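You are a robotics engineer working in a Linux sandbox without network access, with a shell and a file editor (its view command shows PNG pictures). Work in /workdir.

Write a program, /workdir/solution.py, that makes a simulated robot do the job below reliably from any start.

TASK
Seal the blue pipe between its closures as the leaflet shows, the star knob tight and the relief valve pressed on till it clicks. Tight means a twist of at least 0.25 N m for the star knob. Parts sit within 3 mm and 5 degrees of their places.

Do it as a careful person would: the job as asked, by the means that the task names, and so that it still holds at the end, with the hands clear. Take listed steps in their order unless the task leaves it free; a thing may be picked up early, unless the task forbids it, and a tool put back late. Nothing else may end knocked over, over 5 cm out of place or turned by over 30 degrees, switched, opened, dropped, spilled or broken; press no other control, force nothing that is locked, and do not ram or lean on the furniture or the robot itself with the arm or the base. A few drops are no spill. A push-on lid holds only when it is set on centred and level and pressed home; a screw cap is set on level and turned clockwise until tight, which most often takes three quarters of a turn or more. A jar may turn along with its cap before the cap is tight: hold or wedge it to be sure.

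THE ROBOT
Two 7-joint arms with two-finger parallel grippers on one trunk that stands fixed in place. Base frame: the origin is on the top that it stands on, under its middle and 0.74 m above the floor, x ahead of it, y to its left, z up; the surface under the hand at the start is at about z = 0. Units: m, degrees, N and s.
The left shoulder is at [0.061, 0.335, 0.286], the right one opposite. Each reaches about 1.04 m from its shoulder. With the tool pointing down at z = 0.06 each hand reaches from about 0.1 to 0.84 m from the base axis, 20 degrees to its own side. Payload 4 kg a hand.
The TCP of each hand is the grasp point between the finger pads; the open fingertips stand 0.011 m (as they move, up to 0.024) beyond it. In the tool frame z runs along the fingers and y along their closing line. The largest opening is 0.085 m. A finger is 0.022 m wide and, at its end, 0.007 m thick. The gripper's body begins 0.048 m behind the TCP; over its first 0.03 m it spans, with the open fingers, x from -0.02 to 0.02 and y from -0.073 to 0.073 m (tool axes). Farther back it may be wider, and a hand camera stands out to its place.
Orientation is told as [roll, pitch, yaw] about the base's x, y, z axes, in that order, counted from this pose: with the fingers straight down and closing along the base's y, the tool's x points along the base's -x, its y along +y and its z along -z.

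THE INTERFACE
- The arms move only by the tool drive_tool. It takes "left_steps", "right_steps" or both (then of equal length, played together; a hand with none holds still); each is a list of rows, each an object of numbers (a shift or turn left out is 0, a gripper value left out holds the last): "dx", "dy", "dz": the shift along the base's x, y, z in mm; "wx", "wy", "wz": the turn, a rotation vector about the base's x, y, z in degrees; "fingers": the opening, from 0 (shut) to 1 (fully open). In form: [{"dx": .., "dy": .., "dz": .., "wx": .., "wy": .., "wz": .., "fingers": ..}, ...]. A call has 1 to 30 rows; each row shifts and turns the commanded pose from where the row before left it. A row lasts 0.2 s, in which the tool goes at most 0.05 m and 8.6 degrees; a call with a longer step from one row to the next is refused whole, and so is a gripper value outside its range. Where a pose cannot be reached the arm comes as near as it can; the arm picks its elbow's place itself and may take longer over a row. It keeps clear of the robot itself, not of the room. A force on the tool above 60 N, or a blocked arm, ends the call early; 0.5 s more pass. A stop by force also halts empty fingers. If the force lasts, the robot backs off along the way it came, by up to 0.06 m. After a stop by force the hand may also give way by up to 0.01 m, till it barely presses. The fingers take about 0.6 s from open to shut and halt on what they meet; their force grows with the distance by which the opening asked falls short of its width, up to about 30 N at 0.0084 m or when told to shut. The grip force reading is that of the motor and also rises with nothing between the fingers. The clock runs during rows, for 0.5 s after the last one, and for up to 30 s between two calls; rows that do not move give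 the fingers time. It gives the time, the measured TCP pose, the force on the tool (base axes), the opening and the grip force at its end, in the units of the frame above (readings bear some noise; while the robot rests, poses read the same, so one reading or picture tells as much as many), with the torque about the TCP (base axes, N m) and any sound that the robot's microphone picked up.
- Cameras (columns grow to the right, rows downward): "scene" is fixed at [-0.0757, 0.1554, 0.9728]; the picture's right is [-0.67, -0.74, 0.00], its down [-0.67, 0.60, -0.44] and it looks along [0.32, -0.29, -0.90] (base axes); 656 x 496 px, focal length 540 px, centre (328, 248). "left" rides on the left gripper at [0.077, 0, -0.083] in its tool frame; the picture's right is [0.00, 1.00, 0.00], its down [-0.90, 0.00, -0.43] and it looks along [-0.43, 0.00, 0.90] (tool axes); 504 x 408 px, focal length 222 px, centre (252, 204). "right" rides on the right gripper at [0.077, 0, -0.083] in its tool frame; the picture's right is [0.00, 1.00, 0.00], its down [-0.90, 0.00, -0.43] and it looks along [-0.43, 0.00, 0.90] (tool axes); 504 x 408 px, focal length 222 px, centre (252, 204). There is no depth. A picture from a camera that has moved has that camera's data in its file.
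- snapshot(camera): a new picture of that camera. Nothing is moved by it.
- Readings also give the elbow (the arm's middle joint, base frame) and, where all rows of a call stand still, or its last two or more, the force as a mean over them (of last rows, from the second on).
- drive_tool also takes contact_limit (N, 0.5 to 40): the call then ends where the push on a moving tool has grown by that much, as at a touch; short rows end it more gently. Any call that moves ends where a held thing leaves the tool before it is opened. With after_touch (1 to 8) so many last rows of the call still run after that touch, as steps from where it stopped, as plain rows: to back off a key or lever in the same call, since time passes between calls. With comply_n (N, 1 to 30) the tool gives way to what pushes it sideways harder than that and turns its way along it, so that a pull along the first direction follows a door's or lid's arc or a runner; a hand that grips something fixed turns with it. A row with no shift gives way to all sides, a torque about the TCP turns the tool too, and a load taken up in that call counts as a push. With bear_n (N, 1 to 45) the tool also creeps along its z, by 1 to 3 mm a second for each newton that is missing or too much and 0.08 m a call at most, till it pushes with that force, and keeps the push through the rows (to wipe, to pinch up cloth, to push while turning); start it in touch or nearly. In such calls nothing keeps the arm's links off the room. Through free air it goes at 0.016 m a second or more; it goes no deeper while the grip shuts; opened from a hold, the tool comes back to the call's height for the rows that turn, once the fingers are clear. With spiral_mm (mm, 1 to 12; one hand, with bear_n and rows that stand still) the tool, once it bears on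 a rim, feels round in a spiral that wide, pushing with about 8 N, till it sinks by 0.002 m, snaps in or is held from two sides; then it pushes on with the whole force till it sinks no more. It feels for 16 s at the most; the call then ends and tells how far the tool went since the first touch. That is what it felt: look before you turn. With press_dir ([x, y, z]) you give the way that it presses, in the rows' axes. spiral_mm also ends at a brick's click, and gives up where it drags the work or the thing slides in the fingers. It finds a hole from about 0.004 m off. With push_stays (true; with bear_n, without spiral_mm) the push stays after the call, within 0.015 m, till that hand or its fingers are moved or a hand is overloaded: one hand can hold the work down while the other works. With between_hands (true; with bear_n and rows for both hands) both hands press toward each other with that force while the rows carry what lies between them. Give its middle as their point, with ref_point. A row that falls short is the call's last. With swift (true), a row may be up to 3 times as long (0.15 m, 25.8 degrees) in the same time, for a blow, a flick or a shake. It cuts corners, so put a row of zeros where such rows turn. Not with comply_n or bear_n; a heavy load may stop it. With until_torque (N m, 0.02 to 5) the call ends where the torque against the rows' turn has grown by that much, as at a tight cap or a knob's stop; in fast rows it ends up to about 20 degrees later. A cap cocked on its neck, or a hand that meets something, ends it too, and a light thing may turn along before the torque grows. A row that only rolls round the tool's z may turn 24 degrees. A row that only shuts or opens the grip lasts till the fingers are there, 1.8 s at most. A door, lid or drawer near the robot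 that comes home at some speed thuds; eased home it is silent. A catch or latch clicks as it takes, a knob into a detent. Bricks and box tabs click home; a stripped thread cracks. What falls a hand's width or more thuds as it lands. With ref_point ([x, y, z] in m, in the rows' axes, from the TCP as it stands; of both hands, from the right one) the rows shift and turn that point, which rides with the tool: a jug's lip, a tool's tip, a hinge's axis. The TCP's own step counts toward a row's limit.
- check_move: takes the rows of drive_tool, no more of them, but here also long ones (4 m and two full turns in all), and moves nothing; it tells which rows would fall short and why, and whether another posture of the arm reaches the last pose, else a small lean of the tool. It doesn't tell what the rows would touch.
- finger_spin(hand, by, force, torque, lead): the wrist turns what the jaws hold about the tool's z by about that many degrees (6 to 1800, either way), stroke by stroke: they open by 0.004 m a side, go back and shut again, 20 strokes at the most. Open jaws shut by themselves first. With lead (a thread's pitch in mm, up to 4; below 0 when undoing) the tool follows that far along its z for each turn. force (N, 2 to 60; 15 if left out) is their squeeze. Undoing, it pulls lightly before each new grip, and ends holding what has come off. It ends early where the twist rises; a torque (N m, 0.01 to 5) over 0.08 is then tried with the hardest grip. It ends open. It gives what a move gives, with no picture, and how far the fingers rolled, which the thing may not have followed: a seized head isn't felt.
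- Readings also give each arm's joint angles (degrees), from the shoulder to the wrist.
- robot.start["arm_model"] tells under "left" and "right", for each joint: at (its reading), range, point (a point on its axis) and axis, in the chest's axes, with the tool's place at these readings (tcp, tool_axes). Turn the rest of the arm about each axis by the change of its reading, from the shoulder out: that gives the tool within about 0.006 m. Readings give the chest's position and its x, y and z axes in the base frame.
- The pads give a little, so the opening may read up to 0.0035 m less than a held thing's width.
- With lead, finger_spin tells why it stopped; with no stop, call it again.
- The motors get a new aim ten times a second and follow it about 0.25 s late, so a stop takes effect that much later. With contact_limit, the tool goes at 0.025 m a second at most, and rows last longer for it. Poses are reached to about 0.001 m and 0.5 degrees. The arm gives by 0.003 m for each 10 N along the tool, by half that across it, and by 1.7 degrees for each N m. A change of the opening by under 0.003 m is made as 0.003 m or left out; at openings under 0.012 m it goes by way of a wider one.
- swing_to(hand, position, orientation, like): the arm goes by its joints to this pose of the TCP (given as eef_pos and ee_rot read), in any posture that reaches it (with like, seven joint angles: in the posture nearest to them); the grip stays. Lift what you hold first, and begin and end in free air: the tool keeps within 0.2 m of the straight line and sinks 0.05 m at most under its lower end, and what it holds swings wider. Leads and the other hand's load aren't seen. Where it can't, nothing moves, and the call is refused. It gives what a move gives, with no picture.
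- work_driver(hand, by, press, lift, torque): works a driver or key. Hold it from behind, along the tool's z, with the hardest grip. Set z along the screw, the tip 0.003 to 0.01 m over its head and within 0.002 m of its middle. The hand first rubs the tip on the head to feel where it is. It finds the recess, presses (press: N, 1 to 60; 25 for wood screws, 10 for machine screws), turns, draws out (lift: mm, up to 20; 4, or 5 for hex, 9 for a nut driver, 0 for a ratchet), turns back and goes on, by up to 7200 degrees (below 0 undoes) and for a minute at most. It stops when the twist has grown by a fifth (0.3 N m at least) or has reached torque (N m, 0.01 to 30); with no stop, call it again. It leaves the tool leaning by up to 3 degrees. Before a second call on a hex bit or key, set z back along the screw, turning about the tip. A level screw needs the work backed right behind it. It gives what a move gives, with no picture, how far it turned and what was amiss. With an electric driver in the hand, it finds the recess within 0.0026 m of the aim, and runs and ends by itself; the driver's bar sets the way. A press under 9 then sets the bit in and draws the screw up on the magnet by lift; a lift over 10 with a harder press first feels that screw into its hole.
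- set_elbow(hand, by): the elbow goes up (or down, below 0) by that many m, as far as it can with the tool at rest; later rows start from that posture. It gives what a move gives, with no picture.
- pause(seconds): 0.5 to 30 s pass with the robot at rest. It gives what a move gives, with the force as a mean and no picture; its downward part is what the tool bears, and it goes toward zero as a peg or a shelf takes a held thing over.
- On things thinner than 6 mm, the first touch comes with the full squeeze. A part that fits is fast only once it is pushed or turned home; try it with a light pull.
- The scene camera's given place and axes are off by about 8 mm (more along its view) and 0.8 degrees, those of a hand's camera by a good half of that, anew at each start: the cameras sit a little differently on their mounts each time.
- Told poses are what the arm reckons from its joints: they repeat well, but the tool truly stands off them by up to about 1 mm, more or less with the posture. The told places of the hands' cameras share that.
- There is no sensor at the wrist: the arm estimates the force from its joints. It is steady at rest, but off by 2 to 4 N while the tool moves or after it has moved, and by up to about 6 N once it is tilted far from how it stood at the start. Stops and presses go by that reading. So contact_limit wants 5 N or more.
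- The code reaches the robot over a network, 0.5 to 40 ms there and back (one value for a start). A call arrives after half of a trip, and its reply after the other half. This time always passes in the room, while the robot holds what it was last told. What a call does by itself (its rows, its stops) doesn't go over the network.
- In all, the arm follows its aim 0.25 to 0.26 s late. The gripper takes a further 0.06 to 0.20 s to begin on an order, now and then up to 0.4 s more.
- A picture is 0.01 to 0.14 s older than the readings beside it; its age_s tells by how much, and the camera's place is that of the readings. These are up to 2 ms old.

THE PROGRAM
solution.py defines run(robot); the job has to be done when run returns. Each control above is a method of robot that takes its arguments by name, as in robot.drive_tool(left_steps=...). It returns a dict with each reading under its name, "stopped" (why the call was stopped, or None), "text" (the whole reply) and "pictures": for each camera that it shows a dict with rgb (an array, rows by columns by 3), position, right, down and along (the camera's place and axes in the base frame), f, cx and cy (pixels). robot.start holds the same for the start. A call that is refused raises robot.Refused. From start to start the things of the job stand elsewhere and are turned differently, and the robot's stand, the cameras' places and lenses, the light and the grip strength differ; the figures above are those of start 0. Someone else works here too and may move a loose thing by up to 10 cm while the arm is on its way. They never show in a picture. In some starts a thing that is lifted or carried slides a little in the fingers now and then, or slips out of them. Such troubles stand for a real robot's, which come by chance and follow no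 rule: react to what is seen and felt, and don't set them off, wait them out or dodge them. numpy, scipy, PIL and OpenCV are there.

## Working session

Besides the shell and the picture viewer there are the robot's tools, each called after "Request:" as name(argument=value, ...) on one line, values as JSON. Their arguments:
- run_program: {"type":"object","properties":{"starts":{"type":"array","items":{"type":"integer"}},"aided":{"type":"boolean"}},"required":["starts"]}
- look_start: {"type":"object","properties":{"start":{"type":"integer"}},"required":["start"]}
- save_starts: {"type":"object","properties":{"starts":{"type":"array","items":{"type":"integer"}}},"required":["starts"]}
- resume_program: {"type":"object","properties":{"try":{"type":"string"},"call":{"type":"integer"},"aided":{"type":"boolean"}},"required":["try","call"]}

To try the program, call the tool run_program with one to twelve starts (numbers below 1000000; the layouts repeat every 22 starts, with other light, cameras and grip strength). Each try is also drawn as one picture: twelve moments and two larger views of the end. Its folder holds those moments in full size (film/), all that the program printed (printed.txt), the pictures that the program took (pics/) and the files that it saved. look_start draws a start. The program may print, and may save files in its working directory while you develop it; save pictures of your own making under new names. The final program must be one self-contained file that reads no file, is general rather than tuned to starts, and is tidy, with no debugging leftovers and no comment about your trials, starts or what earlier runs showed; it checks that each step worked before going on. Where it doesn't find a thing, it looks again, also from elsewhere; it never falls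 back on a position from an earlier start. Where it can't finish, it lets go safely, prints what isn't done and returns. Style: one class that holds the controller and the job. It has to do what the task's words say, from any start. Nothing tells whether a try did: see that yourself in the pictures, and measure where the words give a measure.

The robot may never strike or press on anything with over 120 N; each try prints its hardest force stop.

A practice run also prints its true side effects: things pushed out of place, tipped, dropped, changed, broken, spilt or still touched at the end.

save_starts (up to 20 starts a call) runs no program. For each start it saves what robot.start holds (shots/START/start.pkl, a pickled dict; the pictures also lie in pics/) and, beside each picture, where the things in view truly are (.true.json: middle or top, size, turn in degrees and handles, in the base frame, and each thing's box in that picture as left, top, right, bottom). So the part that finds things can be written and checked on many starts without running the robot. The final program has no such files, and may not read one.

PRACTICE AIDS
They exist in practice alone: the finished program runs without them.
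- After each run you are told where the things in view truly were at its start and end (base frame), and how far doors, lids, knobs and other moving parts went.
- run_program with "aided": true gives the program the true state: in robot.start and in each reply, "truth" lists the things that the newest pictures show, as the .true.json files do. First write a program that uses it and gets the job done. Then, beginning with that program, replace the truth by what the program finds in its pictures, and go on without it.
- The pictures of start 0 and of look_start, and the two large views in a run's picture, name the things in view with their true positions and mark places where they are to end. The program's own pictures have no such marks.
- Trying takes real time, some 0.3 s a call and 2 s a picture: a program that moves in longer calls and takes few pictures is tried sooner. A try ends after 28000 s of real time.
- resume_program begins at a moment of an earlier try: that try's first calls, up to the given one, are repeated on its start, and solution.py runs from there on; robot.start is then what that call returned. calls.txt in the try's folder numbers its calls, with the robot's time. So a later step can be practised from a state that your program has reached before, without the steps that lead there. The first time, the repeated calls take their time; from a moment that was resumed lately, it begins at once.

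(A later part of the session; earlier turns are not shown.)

```bash
cd /workdir; sed -n 290,500p src/a_head.py
```

```text
def stances(thing, top, slant):
    """The tool's rotations for taking a thing whose top points this way with such a slant.

    An upright star knob is taken with one lobe on one pad and two on the other.
    """
    if not lies(thing.turn):
        return pointing(heading(thing.turn[:, 0]) + np.arange(90, 450, 36 if thing.kind is KNOB else 15), slant)
    tilts = slant + np.array([1, -1]) * angle_between(top, UP)
    return pointing(heading(top) + np.array([0, 180]), tilts)[np.abs(tilts) < 58]


def righted(hold, goal, rotation):
    """The tool's rotation nearest to this one at which the held part stands or lies as at the goal."""
    axis = hold.turn[:, 2]
    return levelled(unit(axis * axis[2] - UP) if lies(goal.turn) else axis * goal.turn[2, 2], rotation)


def bulk(thing, margin=0.0):
    """The signed distance from a part, as a function of points."""
    return drum(thing.centre, thing.turn[:, 2], thing.kind.radius + margin, thing.kind.length)


def on_spot(kind, spot, turn):
    """The pose of a part that rests so on the bench."""
    return Bag(kind=kind, centre=spot - (kind.corners @ turn[2]).min() * UP, turn=turn)


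# Pictures

# The logarithms of red over green and of green over blue, and the levels of likeness at which patches are cut out.
TINTS = {"red": (1.0, 0.26), "blue": (-0.3, -0.32), "cream": (0.09, 0.23), "brass": (0.23, 0.7)}
BLOB_LEVELS = {"blue": (0.25, 0.55), "cream": (0.5,), "red": (0.4,), "brass": (0.55,), "black": (0.85, 1.3, 1.8)}
BALL = unit(block((-1, 0, 1), (-1, 0, 1), (-1, 0, 1))) * 1.05


def balanced(rgb):
    """The picture scaled so that the bench top is about (1, 1, 1)."""
    rgb = rgb.astype(np.float32) + 4
    some = rgb[::4, ::4].reshape(-1, 3)
    some = some[some.mean(1) >= np.median(some.mean(1))]
    tints, cast = np.log(some / some.mean(1, keepdims=True)), np.zeros(3)
    for spread in (0.2, 0.1, 0.05, 0.05):
        weights = np.exp(-((tints - cast) ** 2).sum(1) / spread ** 2) + 1e-12
        cast = weights @ tints / weights.sum()
    white = np.exp(cast) * np.average(some.mean(1), weights=weights)
    return cv2.GaussianBlur(rgb / white.astype(np.float32), (0, 0), 0.6)


def likeness(rgb, colour):
    """How much each pixel is of this colour: about 0 for the bench top, about 1 for the part."""
    logs = np.log(rgb)
    tint = logs[..., :2] - logs[..., 1:]
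    if colour in ("dark", "black"):
        return -logs.mean(-1) / 0.6 - 2 * np.linalg.norm(tint, axis=-1) * (colour == "black")
    typical = np.array(TINTS[colour], np.float32)
    typical /= typical @ typical
    share, aside = tint @ typical, np.abs(tint[..., 0] * typical[1] - tint[..., 1] * typical[0])
    return np.clip(np.minimum(share - aside, 3 - share), 0, 1)


def project(view, points):
    local = (points - view.origin) @ view.axes.T
    return (local[..., :2] / np.maximum(local[..., 2:], 1e-3) * view.focal + view.middle).clip(-9000, 9000)


def at_height(view, pixel, height):
    """The point at this height that the pixel shows."""
    ray = np.append((pixel - view.middle) / view.focal, 1) @ view.axes
    return view.origin + ray * (height - view.origin[2]) / min(ray[2], -0.02)


def sample(image, pixels, mode=cv2.INTER_LINEAR):
    flat = pixels.reshape(len(pixels), -1, 2).astype(np.float32)
    values = cv2.remap(image, flat, None, mode, borderMode=cv2.BORDER_REPLICATE)
    return values.reshape(pixels.shape[:-1] + image.shape[2:])


def cover(view, pieces, farthest=np.inf):
    """Notes that these convex pieces hide whatever lies beyond them."""
    for corners in pieces:
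        distance = min(np.linalg.norm(corners - view.origin, axis=1).max(), farthest)
        corners = corners[(corners - view.origin) @ view.axes[2] > 0.008]
        if len(corners) > 2:
            polygon = cv2.convexHull(np.rint(project(view, corners)).astype(np.int32))
            (left, top), (right, bottom) = polygon.min((0, 1)).clip(0), (polygon.max((0, 1)) + 1).clip(0)
            window = view.cover[top:bottom, left:right]
            if window.size:
                shade = cv2.fillConvexPoly(window.copy(), polygon - np.int32([left, top]), float(distance))
                np.minimum(window, shade, out=window)


def visible(view, points):
    pixels = project(view, points)
    inside = np.all((pixels > 2) & (pixels < np.array(view.cover.shape[::-1]) - 3), -1)
    return inside & (np.linalg.norm(points - view.origin, axis=-1) <= sample(view.cover, pixels, cv2.INTER_NEAREST))


def blobs(view, colour, free):
    """Convex outlines of the patches of one colour."""
    for level in BLOB_LEVELS[colour]:
        mask = ((view.like[colour] > level) & free).astype(np.uint8)
        for line in cv2.findContours(mask, cv2.RETR_LIST, cv2.CHAIN_APPROX_SIMPLE)[0]:
            if cv2.contourArea(line, True) < -8:
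                yield cv2.convexHull(np.vstack([line + shift for shift in 0.45 * BALL[:, :2]]).astype(np.float32))


def centroid(polygon):
    moments = cv2.moments(polygon)
    return np.array([moments["m10"], moments["m01"]]) / max(moments["m00"], 1e-9)


def outline(view, shape, centre, turn):
    """Points on the outline of a body in space, and the outward direction at each in the picture."""
    rings = []
    for piece in shape.pieces:
        corners = centre + piece @ turn.T
        if shape.kind != "edges":
            order = cv2.convexHull(project(view, corners).astype(np.float32), returnPoints=False)[:, 0]
            corners = corners[np.append(order, order[0])]
        pixels = project(view, corners)
        sides = np.diff(pixels, axis=0)
        normals = unit(sides[:, ::-1] * (1, -1))
        ends = np.append(0, np.cumsum(np.linalg.norm(sides, axis=1)))
        count = 12 if shape.kind == "edges" else int(np.clip(ends[-1] / 2.5, 8, 120))
        stops = (np.arange(count) + 0.5) / count * ends[-1]
        rings.append(Bag(points=np.stack([np.interp(stops, ends, values) for values in corners.T], 1),
                         outward=normals[np.searchsorted(ends, stops).clip(1, len(normals)) - 1],
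                         normals=normals, offsets=(pixels[:-1] * normals).sum(1)))
    points, outward = np.vstack([ring.points for ring in rings]), np.vstack([ring.outward for ring in rings])
    owner = np.repeat(np.arange(len(rings)), [len(ring.points) for ring in rings])
    keep, pixels = np.ones(len(points), bool), project(view, points)
    for number, ring in enumerate(rings if shape.kind != "edges" else ()):
        inside = (pixels @ ring.normals.T - ring.offsets).max(1) < 0
        keep &= (owner == number) | (inside == (shape.kind == "bore"))
    return points[keep], outward[keep] * (-1 if shape.kind == "bore" else 1)


def edges(view, colour, pixels, normals, reach):
    """How far along each normal the colour ends, and how clearly it does."""
    steps = np.arange(-reach - 2, reach + 2.1, 0.5)
    rays = pixels[:, None] + normals[:, None] * steps[:, None]
    sideways = 0.7 * normals[:, None, ::-1] * (1, -1)
    rgb = (sample(view.rgb, rays + sideways) + sample(view.rgb, rays - sideways)) / 2
    slope = np.linalg.norm(rgb[:, 2:] - rgb[:, :-2], axis=2)
    if colour is None:
        drop = np.clip(slope[:, 3:-3] / rgb[:, 4:-4].mean(2) / 0.12, 0, 1)
    else:
        like = likeness(rgb, colour)
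        if colour == "blue":  # Its sheen leaves little colour at the pipe's dark rim.
            like = np.clip(likeness(rgb, "dark"), like, np.minimum(5 * like, 1))
        if colour == "black":  # The star knob has a hub of brass.
            like = np.maximum(like, likeness(rgb, "brass"))
        drop = np.clip(like[:, :-8] - like[:, 8:], 0, 1)
    rows = np.arange(len(pixels))[:, None]
    best = (slope[:, 3:-3] * drop * np.exp(-(steps[4:-4] / reach) ** 2 / 2)).argmax(1)[:, None]
    near = best + np.arange(7)
    peak = np.maximum(slope[rows, near] - 0.6 * slope[rows, near].max(1, keepdims=True), 0) + 1e-9
    return (peak * steps[near + 1]).sum(1) / peak.sum(1), np.clip(2 * drop[rows, best][:, 0] - 0.4, 0, 1)


def fit(view, bodies, centre, turn, spread, frame=np.eye(3), reaches=(5, 3, 2), floor=-np.inf):
    """Moves the bodies until their outline, as far as it is above the floor, lies on the picture's edges.

    The spread tells how far they may be expected to shift along (m) and turn about (rad) the frame's axes.
    A seventh unknown takes up the blur that makes dark things look thinner.
    """
    prior = np.eye(7) / 0.4
    prior[:6, :6] = np.kron(np.eye(2), frame.T) / np.maximum(spread, 1e-6)[:, None]
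    prior, moved = prior.T @ prior, np.zeros(7)
    for reach in reaches:
        rows, total = [], 0
        for shape in bodies:
            points, normals = outline(view, shape, centre, turn)
            total += len(points)
            shown = visible(view, points) & (points[:, 2] > floor) if len(points) else np.zeros(0, bool)
            if shown.any():
                points, normals = points[shown], normals[shown]
                pixels, depth = project(view, points), (points - view.origin) @ view.axes[2:].T
                rate = np.c_[normals * view.focal, -((pixels - view.middle) * normals).sum(1)] @ view.axes / depth
                gaps, trust = edges(view, shape.colour, pixels, normals, reach)
                rows.append(np.c_[rate, np.cross(points - centre, rate), np.ones(len(rate)), gaps - moved[6], trust])
        if not rows:
            return Bag(centre=centre, turn=turn, quality=0.0, shown=0.0)
        rows, step = np.vstack(rows), np.zeros(7)
        rates, gaps, trust = rows[:, :7], rows[:, 7], rows[:, 8]
        for scale in reach * np.array([1, 0.5, 0.3, 0.3]):
            weighted = rates.T * trust / (1 + ((gaps - rates @ step) / scale) ** 2)
            step = np.linalg.solve(weighted @ rates + prior, weighted @ gaps - prior @ moved)
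        moved += step
        centre, turn = centre + step[:3], Rotation.from_rotvec(step[3:6]).as_matrix() @ turn
    agreement = trust * np.exp(-((gaps - rates @ step) / 0.9) ** 2)
    return Bag(centre=centre, turn=turn, quality=agreement.sum() / (len(gaps) + 2), shown=len(gaps) / total)


def spotted(view, marks, centres, yaws):
    """For each pose on the bench, how many of the marks stand out from the ring around them."""
    turns, score = turned(yaws), np.zeros(len(yaws))
    for colour, middle, ring in marks:
        points = centres[:, None] + np.vstack([middle, ring]) @ turns.transpose(0, 2, 1)
        like = sample(view.like[colour], project(view, points))
        contrast = like[:, 0] - np.sort(like[:, 1:], 1)[:, -3]
        score += np.where(visible(view, points[:, 0]), np.clip(2 * contrast, 0, 1.2) - 0.2, 0)
    return score


def match(view, marks, random):
    """The best pose on the bench for a pattern of marks, taking each coloured patch for one of them."""
    best, yaws = Bag(score=0.0), np.arange(0.0, 360.0, 2.0)
    for colour in {mark[0] for mark in marks} & {"red", "brass"}:
        for blob in blobs(view, colour, view.cover > 0):
```

```bash
cd /workdir; cat src/c_see.py
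```

```text
    # Seeing

    def calibrate(self, hand, view):
        """Finds the hand camera's pose in the tool frame from where the open jaws show in its pictures."""
        tool, mount = self.rotation(hand), self.mounts[hand]
        told = Bag(**{**vars(view), "origin": (view.origin - self.position(hand)) @ tool, "axes": view.axes @ tool})
        if not mount.pictures:
            mount.origin, mount.axes = told.origin, told.axes
        if self.width(hand) < FULL_OPENING - 0.001 or len(mount.pictures) > 7:
            return
        mount.pictures.append(view.rgb)
        told.rgb = np.mean(mount.pictures, 0)
        points, normals = (x[::2] for x in outline(told, OPEN_JAWS, np.zeros(3), np.eye(3)))
        shifts = block(*[np.arange(-14, 14.1, 1.4)] * 3)
        pixels = project(told, shifts[:, None] + points)
        dark = cv2.GaussianBlur(likeness(told.rgb, "dark"), (0, 0), 1.2)
        drops = (sample(dark, pixels - 1.5 * normals) - sample(dark, pixels + 1.5 * normals)).clip(0, 1).sum(1)
        starts = [shifts[number] for number in np.argsort(-drops)[:5]]
        jaws = max((fit(told, [OPEN_JAWS], start, np.eye(3), [0.01] * 6, reaches=(5, 3, 2, 2))
                    for start in starts), key=lambda found: found.quality * found.shown)
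        mount.origin, mount.axes = (told.origin - jaws.centre) @ jaws.turn, told.axes @ jaws.turn

    def develop(self, camera, picture):
        """A picture with its corrected camera, its colours and the places where the robot stands in the way."""
        view = Bag(origin=np.array(picture["position"]), focal=picture["f"], rgb=balanced(picture["rgb"]), doubt=0.02,
                   axes=np.array([picture["right"], picture["down"], picture["along"]]),
                   middle=np.array([picture["cx"], picture["cy"]]) - 0.5)
        view.like = {colour: likeness(view.rgb, colour) for colour in BLOB_LEVELS}
        view.cover = np.full(view.rgb.shape[:2], np.inf, np.float32)
        if camera in HANDS:
            self.calibrate(camera, view)
            tcp, tool, mount = self.position(camera), self.rotation(camera), self.mounts[camera]
            view.origin, view.axes, view.doubt = tcp + tool @ mount.origin, mount.axes @ tool.T, 0.004
            cover(view, [tcp + piece @ tool.T for piece in hand_pieces(self.width(camera))], 0)
        balls = [(np.add(start, share * np.subtract(end, start)), radius)
                 for start, end, radius in TRUNK for share in np.linspace(0, 1, 16)]
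        for hand, arm in self.arms.items():
            centres, radii = self.balls(hand, self.joints(hand)[None], self.width(hand))
            balls += list(zip(centres[0], radii))[:14 if hand == camera else None]
            balls += [(arm.shoulder * (1, 1, share), 0.05) for share in np.linspace(0, 1, 8)]
        cover(view, [np.maximum(centre + radius * BALL, (-9, -9, 0)) for centre, radius in balls])
        return view

    def look(self, camera, picture=None):
        """Takes a picture and brings what is known of the bench up to date."""
        view = self.develop(camera, picture or self.robot.snapshot(camera=camera)["pictures"][camera])
        self.notice_leaflet(view)
        if self.leaflet:
            cover(view, [self.leaflet.centre + LEAFLET_SHEET @ self.leaflet.turn.T])
            self.notice_wall(view)
        if self.held and self.held.hand == camera:
            self.notice_held(view)
        self.notice_plate(view)
        view.known_plate, view.known_parts, view.fallen = self.plate, self.loose, self.fallen
        self.notice_parts(view)
        if self.wall and self.wall.views == WALL_VIEWS:
            self.notice_strip(view)
        return view

    def notice_leaflet(self, view):
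        """Finds the leaflet's stand, which the arms have to keep clear of, by the pattern of its drawings."""
        if self.leaflet and self.leaflet.error < 0.006:
            return
        found = match(view, LEAFLET_MARKS, self.random)
        if found.score > 4:
            found.error = uncertainty(view, found.centre) + 0.03 / found.score
            if not self.leaflet or found.error < self.leaflet.error:
                self.leaflet = found

    def notice_wall(self, view):
        """Gathers evidence for the line behind the leaflet where the bench top meets the wall's dark rail."""
        if not self.wall:
            yaws, depths = (x.ravel() for x in np.meshgrid(np.arange(-25, 25.1, 1), np.arange(0.18, 0.42, 0.006)))
            turns = self.leaflet.turn @ turned(yaws)
            self.wall = Bag(turns=turns, feet=self.leaflet.centre + depths[:, None] * turns[:, :, 1], views=0,
                            scores=-10 * depths - np.abs(yaws) / 10, bare_to=-np.ones(len(STRIP_STOPS)))
        wall = self.wall
        if wall.views < WALL_VIEWS:
            line = wall.feet[:, None] + np.linspace(-0.9, 0.9, 91)[:, None] * wall.turns[:, None, :, 0]
            for gap in (0.008, 0.022):
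                bench, rail = (line + side * gap * wall.turns[:, None, :, 1] for side in (-1, 1))
                rises = np.diff([sample(view.like["black"], project(view, x)) for x in (bench, rail)], axis=0)[0]
                wall.scores += ((rises - 0.5).clip(0, 1) * visible(view, bench) * visible(view, rail)).sum(1)
            wall.centre, wall.turn = wall.feet[wall.scores.argmax()], wall.turns[wall.scores.argmax()]
            wall.views += 1

    def notice_strip(self, view):
        """Notes how far toward the wall the strip shows nothing but the bench top and loose parts."""
        spots = self.wall.centre + STRIP_ROWS @ self.wall.turn.T
        bare = visible(view, spots) & (likeness(sample(view.rgb, project(view, spots)), "dark") < 0.7)
        for thing in self.loose:
            bare |= bulk(thing)(spots) < 0.02
        reached = np.where(bare.cumprod(1), STRIP_ROWS[..., 1], -1).max(1) - view.doubt
        self.wall.bare_to = np.maximum(self.wall.bare_to, minimum_filter1d(reached, 9, mode="constant", cval=-1))

    def rig_pieces(self):
        """Convex pieces of the rod and of the parts that are already in their places."""
        pieces = [self.plate.centre + lathe((5, 20), (5, 187), x=1000 * ROD.x, sides=8) @ self.plate.turn.T]
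        for step in self.seated:
            place = self.place(step)
            pieces.append(place.centre + 1.04 * step.kind.corners @ place.turn.T)
        return pieces

    def notice_plate(self, view):
        """Follows the base plate by its edges, holes, nipple and rod, or finds it anew by its marks."""
        stacked = max([PLATE_TOP] + [step.foot + step.kind.length for step in self.seated if step.post is ROD])
        rod = body(None, lathe((4, min(1000 * stacked + 6, 183)), (4, 184), (3, 187), x=1000 * ROD.x))
        bodies, guesses = PLATE_BODIES + [NIPPLE_BODY, rod], []
        if self.plate:
            cover(view, self.rig_pieces())
            if np.linalg.norm(view.origin - self.on_post(ROD, ROD.top)) < 0.08:  # Too near to be found in the picture.
                bodies.remove(rod)
            guesses.append(fit(view, bodies, self.plate.centre, self.plate.turn, [0.005, 0.005, 0, 0, 0, 0.05]))
        marked = None if guesses and guesses[0].quality > 0.45 else match(view, PLATE_MARKS, self.random)
        if marked and marked.score > 1.4:
            found = fit(view, bodies, marked.centre, marked.turn, [0.01, 0.01, 0, 0, 0, 0.1])
            well_known = self.plate and self.plate.error < 0.005
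            if not well_known or found.quality > 0.5 and np.linalg.norm(found.centre - self.plate.centre) < 0.15:
                guesses.append(found)
        best = max(guesses, key=lambda guess: guess.quality * guess.shown ** 0.5, default=None)
        if best and best.quality * best.shown ** 0.5 > 0.36:
            best.error = uncertainty(view, best.centre) / best.shown
            if best.quality < 0.55 and not (self.plate and best is guesses[0]):
                best.error += 0.005
            if self.supersedes(best, self.plate):
                self.plate = best

    @staticmethod
    def supersedes(new, old):
        """Whether a new sighting is about as exact as the old one, or shows that the thing was moved."""
        if not old or new.error < max(1.3 * old.error, 0.002):
            return True
        return np.linalg.norm(new.centre - old.centre) > 2 * new.error

    def on_bench(self, point, fallen=False):
        """Whether a loose part can be there. Only one that fell can be on the base plate."""
        if min(np.linalg.norm((point - arm.shoulder) * FLAT) for arm in self.arms.values()) > 0.85:
            return False
        if self.wall and not 0.02 < self.depth(point) < 0.95:
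            return False
        if on_plate(self.plate, point):
            return fallen and np.linalg.norm(point - self.on_post(NIPPLE, point[2])) > 0.015
        return True

    def missing(self, kind):
        """How many parts of this kind must still be somewhere on the bench."""
        return kind.count - sum(step.kind is kind for step in self.seated) - bool(self.held and self.held.kind is kind)

    def notice_parts(self, view):
        """Recognises the coloured patches, and follows or forgets the parts that no patch accounts for."""
        found, free = [], ~np.isfinite(view.cover)
        for colour in BLOB_LEVELS:
            kinds = [kind for kind in PARTS if kind.colour == colour and self.missing(kind)]
            for blob in blobs(view, colour, free) if kinds else ():
                middle = centroid(blob).tolist()
                if not any(cv2.pointPolygonTest(thing.blob, middle, False) > 0 for thing in found
                           if thing.kind.colour == colour or thing.kind is PIPE):
                    thing = recognise(view, blob, kinds)
                    if thing and thing.credit > 0.5 and self.on_bench(thing.centre, thing.kind in self.fallen):
                        thing.blob = blob
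                        found.append(thing)
        cover(view, [thing.centre + thing.kind.corners @ thing.turn.T for thing in found if thing.kind.alike])
        kept = []
        for old in self.loose:
            new = next((thing for thing in found if same_spot(old, thing)), None)
            if not new:
                new = measure(view, old)
                new.lead = old.lead
                if new.credit < (0.28 if old.kind in self.fallen and new.shown > 0.9 else 0.4):
                    if new.quality > 0.3 or new.shown < 0.7 or new.error > max(2 * old.error, 0.008):
                        kept.append(old)
                    continue
                found.append(new)
            if not self.supersedes(new, old):
                found = [old if thing is new else thing for thing in found]
        self.loose = []
        for thing in sorted(found + kept, key=lambda thing: 10 * thing.error - thing.credit):
            thing.in_sight = thing in found
            if self.missing(thing.kind) and not any(same_spot(thing, other) for other in self.loose):
                self.loose.append(thing)

    def believed(self, kind):
        """The most credible sightings of a kind of part, no more than there can be."""
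        return [thing for thing in self.loose if thing.kind is kind][:self.missing(kind)]
```

```bash
cd /workdir; cat src/d_move.py
```

```text
    # Clearance

    def fixtures(self):
        """What rises above the loose things. Until the leaflet is found, only the arms' first room counts as free."""
        if not self.leaflet:
            return [lambda points: -self.first_room(points), lambda points: points[..., 2] - 0.23]
        leaflet = wedge(self.leaflet, LEAFLET_FACES)
        return [lambda points: leaflet(points) - self.leaflet.error, self.from_wall]

    def depth(self, points):
        """How far in front of the wall's line the points are."""
        return (self.wall.centre - points) @ self.wall.turn[:, 1]

    def along_wall(self, points, values):
        """For each point, the value that belongs to its stretch of the wall."""
        return np.interp((points - self.wall.centre) @ self.wall.turn[:, 0], STRIP_STOPS, values)

    def from_wall(self, points):
        """The distance from the wall, whose line may be 4 degrees off unless the bench was seen right up to it."""
        limits = np.maximum(self.wall.bare_to, -0.01 - 0.07 * np.abs(STRIP_STOPS))
        return self.depth(points) + self.along_wall(points, limits)

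    def strip(self):
        """The distance from those stretches of the strip along the wall that have not been seen bare."""
        whole, cluttered = wedge(self.wall, STRIP_FACES), STRIP_STOPS[self.wall.bare_to < -0.05]
        aside = np.abs(STRIP_STOPS[:, None] - cluttered).min(1)
        return lambda points: np.maximum(whole(points), self.along_wall(points, aside))

    def surroundings(self, thing=None):
        """What the hand may meet low over the bench, apart from the thing that it goes for, and with which balls."""
        obstacles = [(lambda points: points[..., 2], WITHOUT_PADS)]
        obstacles += [(bulk(other, min(other.error, 0.01)), WITH_PADS) for other in self.loose if other is not thing]
        obstacles += [(drum(peg.centre, UP, PIN.radius + min(peg.error, 0.01), PIN.length), WITH_PADS)
                      for peg in self.loose if peg.kind is PEG]
        if self.wall:
            obstacles.append((self.strip() if thing else wedge(self.wall, STRIP_FACES), WITHOUT_PADS))
        if self.plate:
            balls, beside = WITH_PADS if thing else WITHOUT_PADS, thing and not on_plate(self.plate, thing.centre)
            obstacles.append((wedge(self.plate, PLATE_FACES), WITH_PADS if beside else WITHOUT_PADS))
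            obstacles += [(drum(self.on_post(post, 0), UP, post.radius, 2 * post.top), balls) for post in (ROD, NIPPLE)]
            obstacles += [(drum(self.place(step).centre, UP, step.kind.radius, step.kind.length), balls)
                          for step in self.seated]
        return obstacles

    def gaps(self, hand, joints, width, obstacles, both_arms=True):
        """For each row of joint angles, the least gap to each obstacle, each fixture and each part of the robot.

        Without both arms, the other one counts only as far as it cannot make way.
        """
        centres, radii = self.balls(hand, joints, width)
        gaps = [distance(centres[:, which]) - radii[which] for distance, which in obstacles]
        gaps += [distance(centres) - radii for distance in self.fixtures()]
        gaps += [from_segment(centres, start, end) - radii - radius - 0.007 for start, end, radius in TRUNK]
        gaps += [from_segment(centres[:, 9:], arm.shoulder * FLAT, arm.shoulder) - radii[9:] - 0.059
                 for arm in self.arms.values()]
        gaps.append(from_segment(centres[:, 13:], self.arms[hand].shoulder, centres[:, :1]) - radii[13:] - 0.055)
        other = self.body_of(OTHER[hand]) if both_arms else (self.arms[OTHER[hand]].shoulder + [0.06 * UP], 0.06)
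        gaps.append(self.apart(centres, radii, *other) - 0.025)
        return np.stack([gap.min(1) for gap in gaps], 1)

    def body_of(self, hand):
        centres, radii = self.balls(hand, self.joints(hand)[None], self.width(hand))
        return centres[0], radii

    @staticmethod
    def apart(centres, radii, others, sizes):
        """The gap from each ball to the nearest of the others."""
        squares = (centres ** 2).sum(-1)[..., None] + (others ** 2).sum(-1) - 2 * centres @ others.T
        return (np.sqrt(np.maximum(squares, 0)) - sizes).min(-1) - radii

    def airway(self, hand, joints, both_arms=True):
        """The gaps for an arm that has to stay above everything loose."""
        clutter = (lambda points: points[..., 2] - CLUTTER, slice(7, None))
        return self.gaps(hand, joints, self.width(hand), [clutter], both_arms)

    # Moving

    def lose(self, kind, where):
        """Notes that a part has fallen, and where to search for it first."""
        self.held, self.search_around = None, where
        self.fallen.append(kind)

    def call(self, control, **arguments):
        """Runs a control and tells whether it was stopped. A part that has left the hand is a setback."""
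        self.state = getattr(self.robot, control)(**arguments)
        self.clicked |= any(sound in self.state["text"] for sound in ("snap", "click"))
        held = self.held
        if held and (self.width(held.hand) < held.width - 0.008 or self.grip_force(held.hand) < 0.25 * held.force):
            self.lose(held.kind, self.position(held.hand))
            raise Setback("the %s slipped out of the hand" % held.kind.name)
        return bool(self.state["stopped"])

    def drive(self, hand, position, rotation=None, stride=0.03, **options):
        """Moves the tool on a straight line, and tells whether it was stopped."""
        shift, turn = position - self.position(hand), np.zeros(3)
        if rotation is not None:
            turn = Rotation.from_matrix(rotation @ self.rotation(hand).T).as_rotvec(degrees=True)
        count = min(30, int(max(np.linalg.norm(shift) / stride, np.linalg.norm(turn) / 6)) + 1)
        row = dict(zip(("dx", "dy", "dz", "wx", "wy", "wz"), (np.append(1000 * shift, turn) / count).tolist()))
        return self.call("drive_tool", **{hand + "_steps": [row] * count}, **options)

    def settle(self, hand, position, rotation):
        """Corrects the tool's pose until it is within a millimetre."""
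        for _ in range(3):
            twist = Rotation.from_matrix(rotation @ self.rotation(hand).T).magnitude()
            if np.linalg.norm(position - self.position(hand)) + 0.05 * twist < 0.001:
                return
            if self.drive(hand, position, rotation):
                raise Setback(self.state["stopped"])
        if np.linalg.norm(position - self.position(hand)) > 0.003:
            raise Setback("the %s hand does not get to its place" % hand)

    def grip(self, hand, width):
        self.call("drive_tool", **{hand + "_steps": [{"fingers": min(width / FULL_OPENING, 1.0)}]})

    def clearance(self, hand, joints, shift, width, obstacles, both_arms=True):
        """The least gap on a straight shift of the tool from these joint angles, or -1 if the arm cannot make it."""
        path, room = self.track(self.arms[hand], joints[None], shift)
        return self.gaps(hand, path[0, 1:], width, obstacles, both_arms).min() if room[0] > 0.01 else -1

    def dead_end(self, hand, reason):
        """A setback after which the arm shuns its present posture."""
        self.dead_ends[hand].append(self.joints(hand))
        return Setback(reason)

    def check_way(self, hand, position, width, obstacles):
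        """Makes sure that the arm can shift the tool straight to this place."""
        if self.clearance(hand, self.joints(hand), position - self.position(hand), width, obstacles) < 0:
            raise self.dead_end(hand, "something is in the way of the %s hand" % hand)

    def rise(self, hand):
        """Lifts the hand and its load straight up until they are above everything loose."""
        centres, radii = self.body_of(hand)
        lack = CRUISE - (centres[14:, 2] - radii[14:]).min()
        if lack > 0.004:
            self.drive(hand, self.position(hand) + lack * UP, stride=0.02)

    def route(self, hand, goal):
        """Joint angles to go through on the way to the goal, from two random trees that grow toward each other.

        A gap may be as narrow as at one of the ends; a gap to the room has to widen on the way from there.
        """
        arm, start = self.arms[hand], self.joints(hand)
        ends = np.array([start, goal])
        at_ends = self.airway(hand, ends)
        growth = 0.04 * (np.arange(at_ends.shape[1]) <= len(self.fixtures()))

        def free_share(one, other):
            shares = np.linspace(0, 1, int(np.abs(other - one) @ LEVERS / 0.02) + 2)
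            joints = one + shares[:, None] * (other - one)
            away = np.abs(joints[:, None] - ends) @ LEVERS
            needed = np.minimum(0.025, (at_ends - 0.004 + growth * away[..., None]).min(1))
            blocked = np.any(self.airway(hand, joints) < needed, 1)
            return shares[max(blocked.argmax() - 2, 0)] if blocked.any() else 1.0

        def grow(tree, target):
            parent = min(tree, key=lambda path: np.abs(path[-1] - target) @ LEVERS)
            share = free_share(parent[-1], target)
            if share > 0:
                tree.append(parent + [parent[-1] + share * (target - parent[-1])])
            return share

        if free_share(start, goal) == 1:
            return [start, goal]
        trees = [[start]], [[goal]]
        for attempt in range(400):
            spread = np.array([0.7, 0.4, 0.5, 0.5, 0.5, 0.5, 0.8]) * min(0.4 + attempt / 60, 1.6)
            target = start + self.random.random() * (goal - start) + spread * self.random.normal(size=7)
            target = np.clip(target, arm.low + 0.1, arm.high - 0.1)
            target[3] = max(target[3], 0.5)
            if grow(trees[attempt % 2], target) and grow(trees[1 - attempt % 2], trees[attempt % 2][-1][-1]) == 1:
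                break
        else:
            raise NoWay("there is no free way for the %s arm" % hand)
        path = trees[0][-1] + trees[1][-1][-2::-1]
        for _ in range(30):
            i, j = sorted(self.random.choice(len(path) - 1, 2, replace=False))
            cut = [path[k] + self.random.random() * (path[k + 1] - path[k]) for k in (i, j)]
            if free_share(*cut) == 1:
                path = path[:i + 1] + cut + path[j + 1:]
        kept = [0]
        while kept[-1] < len(path) - 1:
            kept.append(next(k for k in range(len(path) - 1, kept[-1], -1)
                             if k == kept[-1] + 1 or free_share(path[kept[-1]], path[k]) == 1))
        return [path[k] for k in kept]

    def swing(self, hand, start, goal):
        """Goes from one posture to the next, in pieces short enough for the arm to accept."""
        tcp, tool = self.forward(self.arms[hand], np.linspace(start, goal, 9))[:2]
        span, sag = np.abs(goal - start).max(), tcp[[0, -1], 2].min() - tcp[:, 2].min()
        if span < 1.6 and sag < 0.02 and from_segment(tcp, tcp[0], tcp[-1]).max() < 0.08:
            angles = Rotation.from_matrix(tool[-1] @ FINGERS_DOWN).as_euler("xyz", degrees=True)
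            try:
                if self.call("swing_to", hand=hand, position=tcp[-1].tolist(), orientation=angles.tolist(),
                             like=np.degrees(goal).tolist()):
                    raise Setback(self.state["stopped"])
                return
            except self.robot.Refused as refusal:
                if span < 0.3:
                    raise NoWay(str(refusal)) from refusal
        self.swing(hand, start, (start + goal) / 2)
        self.swing(hand, (start + goal) / 2, goal)

    def travel(self, hand, goal):
        """Takes the arm to these joint angles, above everything loose."""
        self.rise(hand)
        try:
            path = self.route(hand, goal)
            for start, end in zip(path, path[1:]):
                self.swing(hand, start, end)
        except NoWay:
            self.dead_ends[hand].append(goal)
            raise

    def make_way(self, hand, centres, radii):
        """Takes an arm away from these balls, if it is near them."""
        def gap(joints):
            return self.apart(*self.balls(hand, joints, self.width(hand)), centres, radii).min(1)

        now = self.joints(hand)
        if gap(now[None])[0] > 0.08:
            return
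        grid = np.meshgrid(np.arange(-150, 151, 15), [-15, 0, 20], [25, 45, 70, 95])
        turn, lean, bend = (np.radians(angles).ravel() for angles in grid)
        joints = np.stack([turn, lean, 0 * turn, bend, 0 * turn, np.minimum(np.pi - lean - bend, 1.7),
                           np.full(len(turn), np.clip(now[6], -2.8, 2.8))], 1)
        gaps = self.airway(hand, joints)
        joints = joints[(gaps[:, :-1].min(1) > 0.025) & (gaps[:, -1] > min(self.airway(hand, now[None])[0, -1], 0.025))]
        if len(joints):
            self.travel(hand, joints[(np.abs(joints - now) @ LEVERS - 20 * np.minimum(gap(joints), 0.14)).argmin()])

    def clear_way(self, hand, joints, width, sight=()):
        """Takes the other arm away from these postures and from points that the camera has to see through."""
        centres, radii = self.balls(hand, joints, width)
        self.make_way(OTHER[hand], np.vstack([*centres, *sight]), np.append(np.tile(radii, len(joints)),
                                                                            np.zeros(len(sight))))

    # Searching

    def look_at(self, target, distance):
        """Looks at a spot with whichever hand gets there most easily, from a place not used before."""
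        yaws, tilts = np.meshgrid(np.arange(0, 360, 20) + 20 * self.random.random(), (-15, 0, 15, 30, 45))
        rotations, options = pointing(yaws.ravel(), tilts.ravel()), []
        for hand, mount in self.mounts.items():
            eyes = target - distance * rotations @ mount.axes[2]
            joints, index = self.postures(self.arms[hand], eyes - rotations @ mount.origin, rotations)
            if len(joints):
                eyes, gaps = eyes[index], self.airway(hand, joints)
                centres, radii = self.balls(hand, joints, self.width(hand))
                hidden = (from_segment(centres[:, :14], eyes[:, None], target) - radii[:14]).min(1) < 0.03
                costs = np.abs(joints - self.joints(hand)) @ LEVERS + (gaps[:, -1] < 0.02) + 2 * hidden
                costs += 3 * bool(self.held and self.held.hand == hand) + 4 * (1 - unit(eyes - target)[:, 2])
                for earlier in self.viewpoints[-6:]:
                    costs += 2 * np.exp(-((eyes - earlier) ** 2).sum(1) / (0.3 * distance) ** 2)
                options += [Bag(cost=costs[i], hand=hand, joints=joints[i], eye=eyes[i])
                            for i in np.flatnonzero(gaps[:, :-1].min(1) > 0.025)]
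        for best in sorted(options, key=lambda option: option.cost)[:12:6]:
            with suppress(NoWay):
                self.viewpoints.append(best.eye)
                self.clear_way(best.hand, best.joints[None], self.width(best.hand), np.linspace(best.eye, target, 6))
                self.travel(best.hand, best.joints)
                return self.look(best.hand)
        return self.look("scene")

    def survey(self, kinds):
        """Looks about until the leaflet, the plate and the parts of these kinds have all been seen from near."""
        spots = block(np.arange(-800, 801, 50), np.arange(-900, 901, 50), 0)
        unseen = np.exp(-((spots - self.search_around * FLAT) ** 2).sum(1) / 0.35 ** 2) + 0.01
        for attempt in range(18):
            things = [self.leaflet, self.plate]
            for kind in kinds:
                things += (self.believed(kind) + [None] * kind.count)[:self.missing(kind)]
            vague = [thing for thing in things if thing and thing.error > (0.02 if thing is self.leaflet else 0.004)]
            if vague and attempt < 14:
                aim = vague[attempt % len(vague)]
                self.look_at(aim.centre, 0.5 if aim is self.leaflet else 0.4)
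                self.loose = [thing for thing in self.loose if thing is not aim]
                if self.plate is aim and attempt > 2:
                    self.plate = None
            elif all(things):
                return
            else:
                likely = unseen * [self.on_bench(spot) for spot in spots]
                near = np.linalg.norm(spots[:, None] - spots, axis=2) < 0.17
                target = spots[(near @ likely).argmax()]
                view = self.look_at(target, 0.45)
                away = np.linalg.norm(spots - target, axis=1)
                unseen *= np.where(visible(view, spots) & (away < 0.3), 0.1, np.where(away < 0.17, 0.5, 1))
                self.look("scene")
```

```bash
cd /workdir; sed -n 1,330p src/e_job.py
```

```text
    # Planning grips

    def on_post(self, post, height):
        """The point at this height on the axis of the rod or the nipple."""
        return self.plate.centre + self.plate.turn @ (post.x, 0, height)

    def place(self, step):
        """Where the step's part belongs."""
        return Bag(centre=self.on_post(step.post, step.foot + step.kind.length / 2), turn=step.turn)

    def opening(self, step):
        """How wide the fingers are as they come down around a part. After failures they make do with less room."""
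        return step.width + (0.018 if self.failures < 2 else 0.01)

    def approaches(self, hand, positions, rotations, height, width, obstacles):
        """The ways for a hand to come straight down by this height to one of the poses, with what each costs.

        Ways near a posture that proved a dead end cost more, and after failures chance has a say in the costs.
        """
        arm = self.arms[hand]
        joints, index = self.postures(arm, positions, rotations)
        if not len(joints):
            return []
        paths, room = self.track(arm, joints, height * UP)
        gaps = self.gaps(hand, paths.reshape(-1, 7), width, obstacles, False).reshape(*paths.shape[:2], -1).min(1)
        costs = np.exp(-gaps.clip(0) / 0.012).sum(1) + 2 * np.exp(-room / 0.15)
        costs += 0.5 * self.failures * self.random.random(len(costs))
        for dead_end in self.dead_ends[hand]:
            costs += 2 * np.exp(-((np.abs(paths - dead_end) @ LEVERS).min(1) / 0.15) ** 2)
        return [Bag(cost=costs[i], path=paths[i], rotation=rotations[index[i]])
                for i in np.flatnonzero((room > 0.05) & (gaps.min(1) > 0.003))]

    def deliveries(self, step, hold, goal, obstacles):
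        """The ways to bring a part, so held, down to the goal."""
        rotation, yaws = righted(hold, goal, FINGERS_DOWN), np.arange(0, 360, 15)
        if lies(goal.turn):
            yaws = [heading(goal.turn[:, 2]) - heading(rotation @ hold.turn[:, 2])]
        rotations, height = turned(yaws) @ rotation, CRUISE + step.kind.length / 2 - goal.centre[2]
        return self.approaches(hold.hand, goal.centre - rotations @ hold.centre, rotations, height,
                               step.width + 0.012, obstacles)

    def plan(self, step, thing, goal, slants):
        """The best way to take the thing so that the same hand can bring it to the goal (if any), or None.

        A camera that looks right along the part cannot tell its height, so such holds cost more.
        """
        top, best = thing.turn @ step.turn[2], None
        sides = [1] if not step.kind.alike else [-1, 1] if lies(thing.turn) else [np.sign(top[2])]
        at_thing, at_goal = self.surroundings(thing), self.surroundings()
        for hand, slant, side in product(HANDS, slants, sides):
            rotations = stances(thing, side * top, slant)
            if not len(rotations):
                continue
            hold = hold_for(step, hand, slant, lies(thing.turn))
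            off_axis = np.linalg.norm(np.cross(self.mounts[hand].origin - hold.centre, hold.turn[:, 2]))
            picks = self.approaches(hand, thing.centre - rotations @ hold.centre, rotations, CRUISE,
                                    self.opening(step), at_thing)
            for pick, drop in product(picks, self.deliveries(step, hold, goal, at_goal) if picks and goal else picks):
                way = np.abs(pick.path[-1] - self.joints(hand)) + np.abs(pick.path[-1] - drop.path[-1])
                tilt = max(angle_between(end.rotation[:, 2], -UP) for end in (pick, drop))
                cost = pick.cost + drop.cost + tilt / 45 + 0.2 * way @ LEVERS + 2 * np.exp(-(off_axis / 0.02) ** 2)
                if not best or cost < best.cost:
                    best = Bag(cost=cost, thing=thing, top=side * top, hold=hold, pick=pick, drop=drop)
        return best

    # Taking a part

    def take(self, step, plan):
        """Comes down on the part in stages, measuring it anew at each, and lifts it.

        A neighbour may hide the part from very near, so after a failure the sighting of the stage before will do.
        """
        hand, thing, rotation, top = plan.hold.hand, plan.thing, plan.pick.rotation, plan.top
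        opening = self.opening(step)
        self.clear_way(hand, np.vstack([plan.pick.path[[0, -1]], plan.drop.path[[0, -1]]]), FULL_OPENING)
        self.grip(hand, FULL_OPENING)
        self.travel(hand, plan.pick.path[-1])
        for height in (0.14, 0.06, 0.0, 0.0):
            trusted = thing.in_sight and self.failures
            self.look(hand)
            thing = self.follow(thing)
            if lies(thing.turn):
                axis = thing.turn[:, 2] * np.sign(thing.turn[:, 2] @ top)
                rotation, top = turned(heading(axis) - heading(top)) @ rotation, axis
            elif step.kind is KNOB and height > 0.1:
                rotation = turned((heading(thing.turn[:, 0]) - heading(rotation[:, 1]) + 18) % 36 - 18) @ rotation
            position = thing.centre - rotation @ plan.hold.centre
            self.check_way(hand, position, opening, self.surroundings(thing))
            if height < 0.1 and self.width(hand) > opening + 0.004:
                self.grip(hand, opening)
            if height == 0 and not (thing.in_sight or trusted):
                raise self.dead_end(hand, "the %s is not to be seen" % step.kind.name)
            if self.position(hand)[2] > position[2] + height + 0.01:
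                if self.drive(hand, position + height * UP, rotation, **({} if height else {"contact_limit": 12})):
                    raise Setback(self.state["stopped"])
        self.settle(hand, position, rotation)
        self.loose.remove(thing)
        self.grasp(step, plan.hold, thing.centre)
        self.rise(hand)
        self.look(hand)

    def close_on(self, step, hand):
        """Shuts the hand and makes sure that it has something as wide as the part."""
        self.grip(hand, step.squeeze)
        if not -0.009 < self.width(hand) - step.width < 0.004 or self.grip_force(hand) < 1:
            self.grip(hand, self.opening(step))
            raise Setback("the grip on the %s failed" % step.kind.name)

    def grasp(self, step, hold, centre):
        """Takes hold of the part whose middle is at this place."""
        hand = hold.hand
        self.close_on(step, hand)
        self.hold, self.clicked = hold, False
        self.held = Bag(centre=(centre - self.position(hand)) @ self.rotation(hand) * (1, 0, 1), turn=hold.turn,
                        hand=hand, kind=step.kind, step=step, width=self.width(hand), force=self.grip_force(hand),
                        setbacks=0)

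    def follow(self, thing):
        """The newest sighting of a thing that is expected to rest as before."""
        for other in self.loose:
            if same_rest(other, thing) and np.linalg.norm(other.centre - thing.centre) < 0.025:
                return other
        self.search_around = thing.centre
        raise Setback("the %s is not where it was" % thing.kind.name)

    def notice_held(self, view):
        """Measures how the part has slid down or swivelled between the pads. Only a clear change is believed."""
        held, kind = self.held, self.held.kind
        tcp, tool = self.position(held.hand), self.rotation(held.hand)
        narrowed = min((self.width(held.hand) + 0.0003) / held.step.width, 1) if kind is SEAL else 1
        squeezed = held.turn.T @ np.diag([1, narrowed, 1]) @ held.turn
        pivot = UP * np.clip((0.015 * UP - held.centre) @ held.turn[:, 2], -kind.length / 2, kind.length / 2)
        bodies = [body(shape.colour, *(piece @ squeezed - pivot for piece in shape.pieces), kind=shape.kind)
                  for shape in kind.bodies]
        start, frame, tries = tcp + tool @ (held.centre + held.turn @ pivot), turned(heading(tool[:, 1]) - 90), []
        end_on = abs(unit(start - view.origin) @ tool @ held.turn[:, 2]) > 0.9
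        wariness = 2 if end_on or kind is VALVE else 1  # Shiny sides fade from the picture at grazing angles.
        for slip, spin in product(SLIPS, kind.spins):
            found = fit(view, bodies, start - slip.drop * UP, tool @ turned(0, slip.swivel) @ held.turn @ turned(spin),
                        [*slip.spread, 0.3 * (kind is KNOB)], frame, slip.reaches)
            sunk = start[2] - found.centre[2]
            found.credit = found.quality - wariness * slip.doubt - max(8 * sunk, -30 * sunk)
            tries.append(found)
        found = max(tries, key=lambda found: found.credit)
        centre, turn = (found.centre - found.turn @ pivot - tcp) @ tool, tool.T @ found.turn
        swung = max(kind.length / 2, kind.radius) * (turn - held.turn)[:, 2]
        moved = np.linalg.norm(centre - held.centre + [swung, -swung], axis=1).max()
        if found.credit > 0.35 and moved > wariness * 0.002:
            held.centre, held.turn = centre, turn
        cover(view, [tcp + tool @ held.centre + 1.1 * kind.corners @ (tool @ held.turn).T], 0)

    # Putting a part in its place

    def carry(self, step, goal):
        """Brings the held part above the goal."""
        hand = self.held.hand
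        ways = self.deliveries(step, self.held, goal, self.surroundings())
        if not ways:
            raise Setback("the %s hand cannot put the %s down there" % (hand, step.kind.name))
        for way in ways:
            way.cost += 0.2 * np.abs(way.path[-1] - self.joints(hand)) @ LEVERS
            way.cost += self.airway(hand, way.path[[0, -1]])[:, -1].min() < 0.055
        way = min(ways, key=lambda way: way.cost)
        self.clear_way(hand, way.path[[0, -1]], FULL_OPENING)
        self.travel(hand, way.path[-1])

    def pose_for(self, step, height, aside=0):
        """The tool's pose that holds the part upright around its post, with its foot at this height."""
        hold = self.held or self.hold
        rotation = righted(hold, step, self.rotation(hold.hand))
        return self.on_post(step.post, height + step.kind.length / 2) + aside - rotation @ hold.centre, rotation

    def foot_height(self):
        held = self.held
        return (self.position(held.hand) + self.rotation(held.hand) @ held.centre)[2] - held.kind.length / 2

    def guided(self, step):
        """Whether the held part is a snug one that is already on its post."""
        return not step.play and self.foot_height() < step.post.top

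    def align(self, step, aside=0):
        """Centres the held part on its post by a new picture, unless the post already guides it."""
        hand = self.held.hand
        self.look(hand)
        position, rotation = self.pose_for(step, self.foot_height(), aside)
        if np.linalg.norm(position - self.position(hand)) > 0.03 or self.plate.error > 0.008:
            raise Setback("the base plate is not where it was")
        if not self.guided(step):
            self.settle(hand, position, rotation)

    def lower(self, step, height, force, aside=0):
        """Lowers the held part until its foot is at this height, and tells whether it met something first."""
        hand = self.held.hand
        position, rotation = self.pose_for(step, height, aside)
        if self.guided(step):
            position, rotation = self.position(hand) + (height - self.foot_height()) * UP, None
        return self.drive(hand, position, rotation, stride=0.005, contact_limit=force)

    def insert(self, step):
        """Lowers the held part over its post until it rests, feeling around where it catches."""
        hand, entry = self.held.hand, max(step.post.top + 0.008, step.rest + 0.02)
        self.align(step)
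        self.check_way(hand, self.pose_for(step, step.foot)[0], step.width + 0.012, self.surroundings())
        if self.foot_height() > entry:
            self.lower(step, entry, 8)
        for aside in [0, *0.0017 * AROUND]:
            self.align(step, aside)
            if self.foot_height() > step.rest + 0.04:
                if not self.lower(step, step.rest + 0.025, 8, aside):
                    self.align(step, aside)
            if self.foot_height() < step.rest + 0.04:
                self.lower(step, step.rest - 0.012, step.force, aside)
            if step.catches and self.foot_height() < step.rim + 0.002:
                self.call("drive_tool", **{hand + "_steps": [{}] * 2}, bear_n=10, spiral_mm=3, press_dir=[0, 0, -1])
            if self.foot_height() < step.rest + 0.004:
                return
            self.drive(hand, self.position(hand) + 0.012 * UP, stride=0.005)
        raise Setback("the %s does not go into its place" % step.name)

    def release(self, step):
        self.held = None
        self.grip(self.hold.hand, step.width + 0.012)

    def inspect(self, step, play=0.0):
        """Where a picture shows the part on its post, if need be from higher up. A part not there is a setback."""
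        hand, lean = self.hold.hand, 0.02 + 0.5 * play / step.kind.length
        spread = [0.0007 + play / 3] * 2 + [0.005, lean, lean, 0.3 * (step.kind is KNOB)]
        starts = list(product((0, 0.008, 0.016), 0.7 * play * AROUND[:7 if play else 1], step.kind.spins))
        for attempt in range(3):
            if attempt:
                self.drive(hand, self.position(hand) + 0.03 * UP, stride=0.01)
            view, place = self.look(hand), self.place(step)
            tries = [fit(view, step.kind.bodies, place.centre + lift * UP + aside, place.turn @ turned(spin), spread,
                         floor=step.rim) for lift, aside, spin in starts]
            found = max(tries, key=lambda found: found.quality - 3 * np.linalg.norm(found.centre - place.centre))
            found.foot = found.centre[2] - step.kind.length / 2
            if found.quality > 0.3:
                return found
        self.seated.remove(step)
        self.lose(step.kind, place.centre)
        raise Setback("the %s is not on its post" % step.name)

    def reach_for(self, step):
        """Brings the open hand down around a part that sits on its post, and tells where its middle is."""
        hand, opening, rotation = self.hold.hand, self.opening(step), self.pose_for(step, step.rest)[1]
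        self.grip(hand, opening)
        for height in (0.03, 0.0):
            centre = self.inspect(step, step.play).centre
            position = centre - rotation @ self.hold.centre + height * UP
            self.check_way(hand, position, opening, self.surroundings())
            if self.drive(hand, position, rotation, stride=0.005, contact_limit=8):
                raise Setback("the hand does not get to the %s" % step.name)
        self.settle(hand, position, rotation)
        return centre

    def take_back(self, step):
        """Grips a part again that does not sit right on its post, and lifts it a little."""
        self.grasp(step, self.hold, self.reach_for(step))
        self.seated.remove(step)
        self.drive(self.hold.hand, self.position(self.hold.hand) + 0.015 * UP, stride=0.005)

    def sits(self, step, exactly):
        """Whether the part is seen down on its seat and, if that has to be exact, not tilted by its socket's rim."""
        found = self.inspect(step, step.play * step.catches)
        tilted = step.catches and exactly and angle_between(found.turn[:, 2], step.turn[:, 2]) > 3
        return found.foot < step.rest + 0.0045 and not tilted

    def seat(self, step):
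        """Puts the part on its post and sees whether it rests there, even if it slipped on the way down."""
        for attempt in range(4):
            astray = False
            if self.held:
                try:
                    self.insert(step)
                except Setback as setback:
                    if self.held:
                        raise
                    print("Setback:", setback)
                    astray = step.play and not step.catches
                self.release(step)
                self.seated.append(step)
            else:
                self.reach_for(step)
            if not astray and self.sits(step, exactly=attempt < 2):
                return
            self.take_back(step)
        raise Setback("the %s does not sit right" % step.name)

    def tighten(self, step):
        """Turns the knob down until the twist has risen twice running. One that binds too early is taken off again."""
        hand, rises = self.hold.hand, 0
        position = self.pose_for(step, step.rest)[0]
        if np.linalg.norm(position - self.position(hand)) > 0.0025 or angle_between(self.rotation(hand)[:, 2], -UP) > 2:
            self.reach_for(step)
        for _ in range(8):
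            self.call("finger_spin", hand=hand, by=720, lead=1.25, torque=TIGHTENING_TORQUE)
            rises = rises + 1 if "twist" in (self.state["stopped"] or "") else 0
            if rises == 2:
                break
        if self.inspect(step).foot > step.foot + 0.004:
            self.reach_for(step)
            self.call("finger_spin", hand=hand, by=-1800, lead=-1.25)
            self.take_back(step)
            raise Setback("the star knob does not run down its thread")
        if rises < 2:
            raise Setback("the star knob does not get tight")

    def press_on(self, step):
        """Presses on the valve's cap with the shut fingers until it has clicked and is firmly down.

        The arm gives sideways under the load, which would cock the valve, so each small step steers back.
        """
        hand, rotation = self.hold.hand, self.rotation(self.hold.hand)
        tip = toe(rotation, PAD_HALF_WIDTH)
        cap = self.on_post(step.post, step.foot + step.kind.length)
        home = cap - rotation @ tip
        self.drive(hand, self.position(hand) * FLAT + (home[2] + 0.035) * UP)
        self.grip(hand, 0)
        self.check_way(hand, home, 0, self.surroundings())
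        self.settle(hand, home + 0.012 * UP, rotation)
        unloaded, shifts = self.upward_force(hand), []
        for _ in range(25):
            lack = cap - self.position(hand) - self.rotation(hand) @ tip
            if self.upward_force(hand) - unloaded > (20 if self.clicked else 38) or lack[2] > 0.004:
                break
            shifts.append(lack * FLAT - 0.002 * UP)
            self.drive(hand, self.position(hand) + shifts[-1])
        self.drive(hand, self.position(hand) - sum(shifts), stride=0.01)
        self.settle(hand, home + 0.035 * UP, rotation)
```

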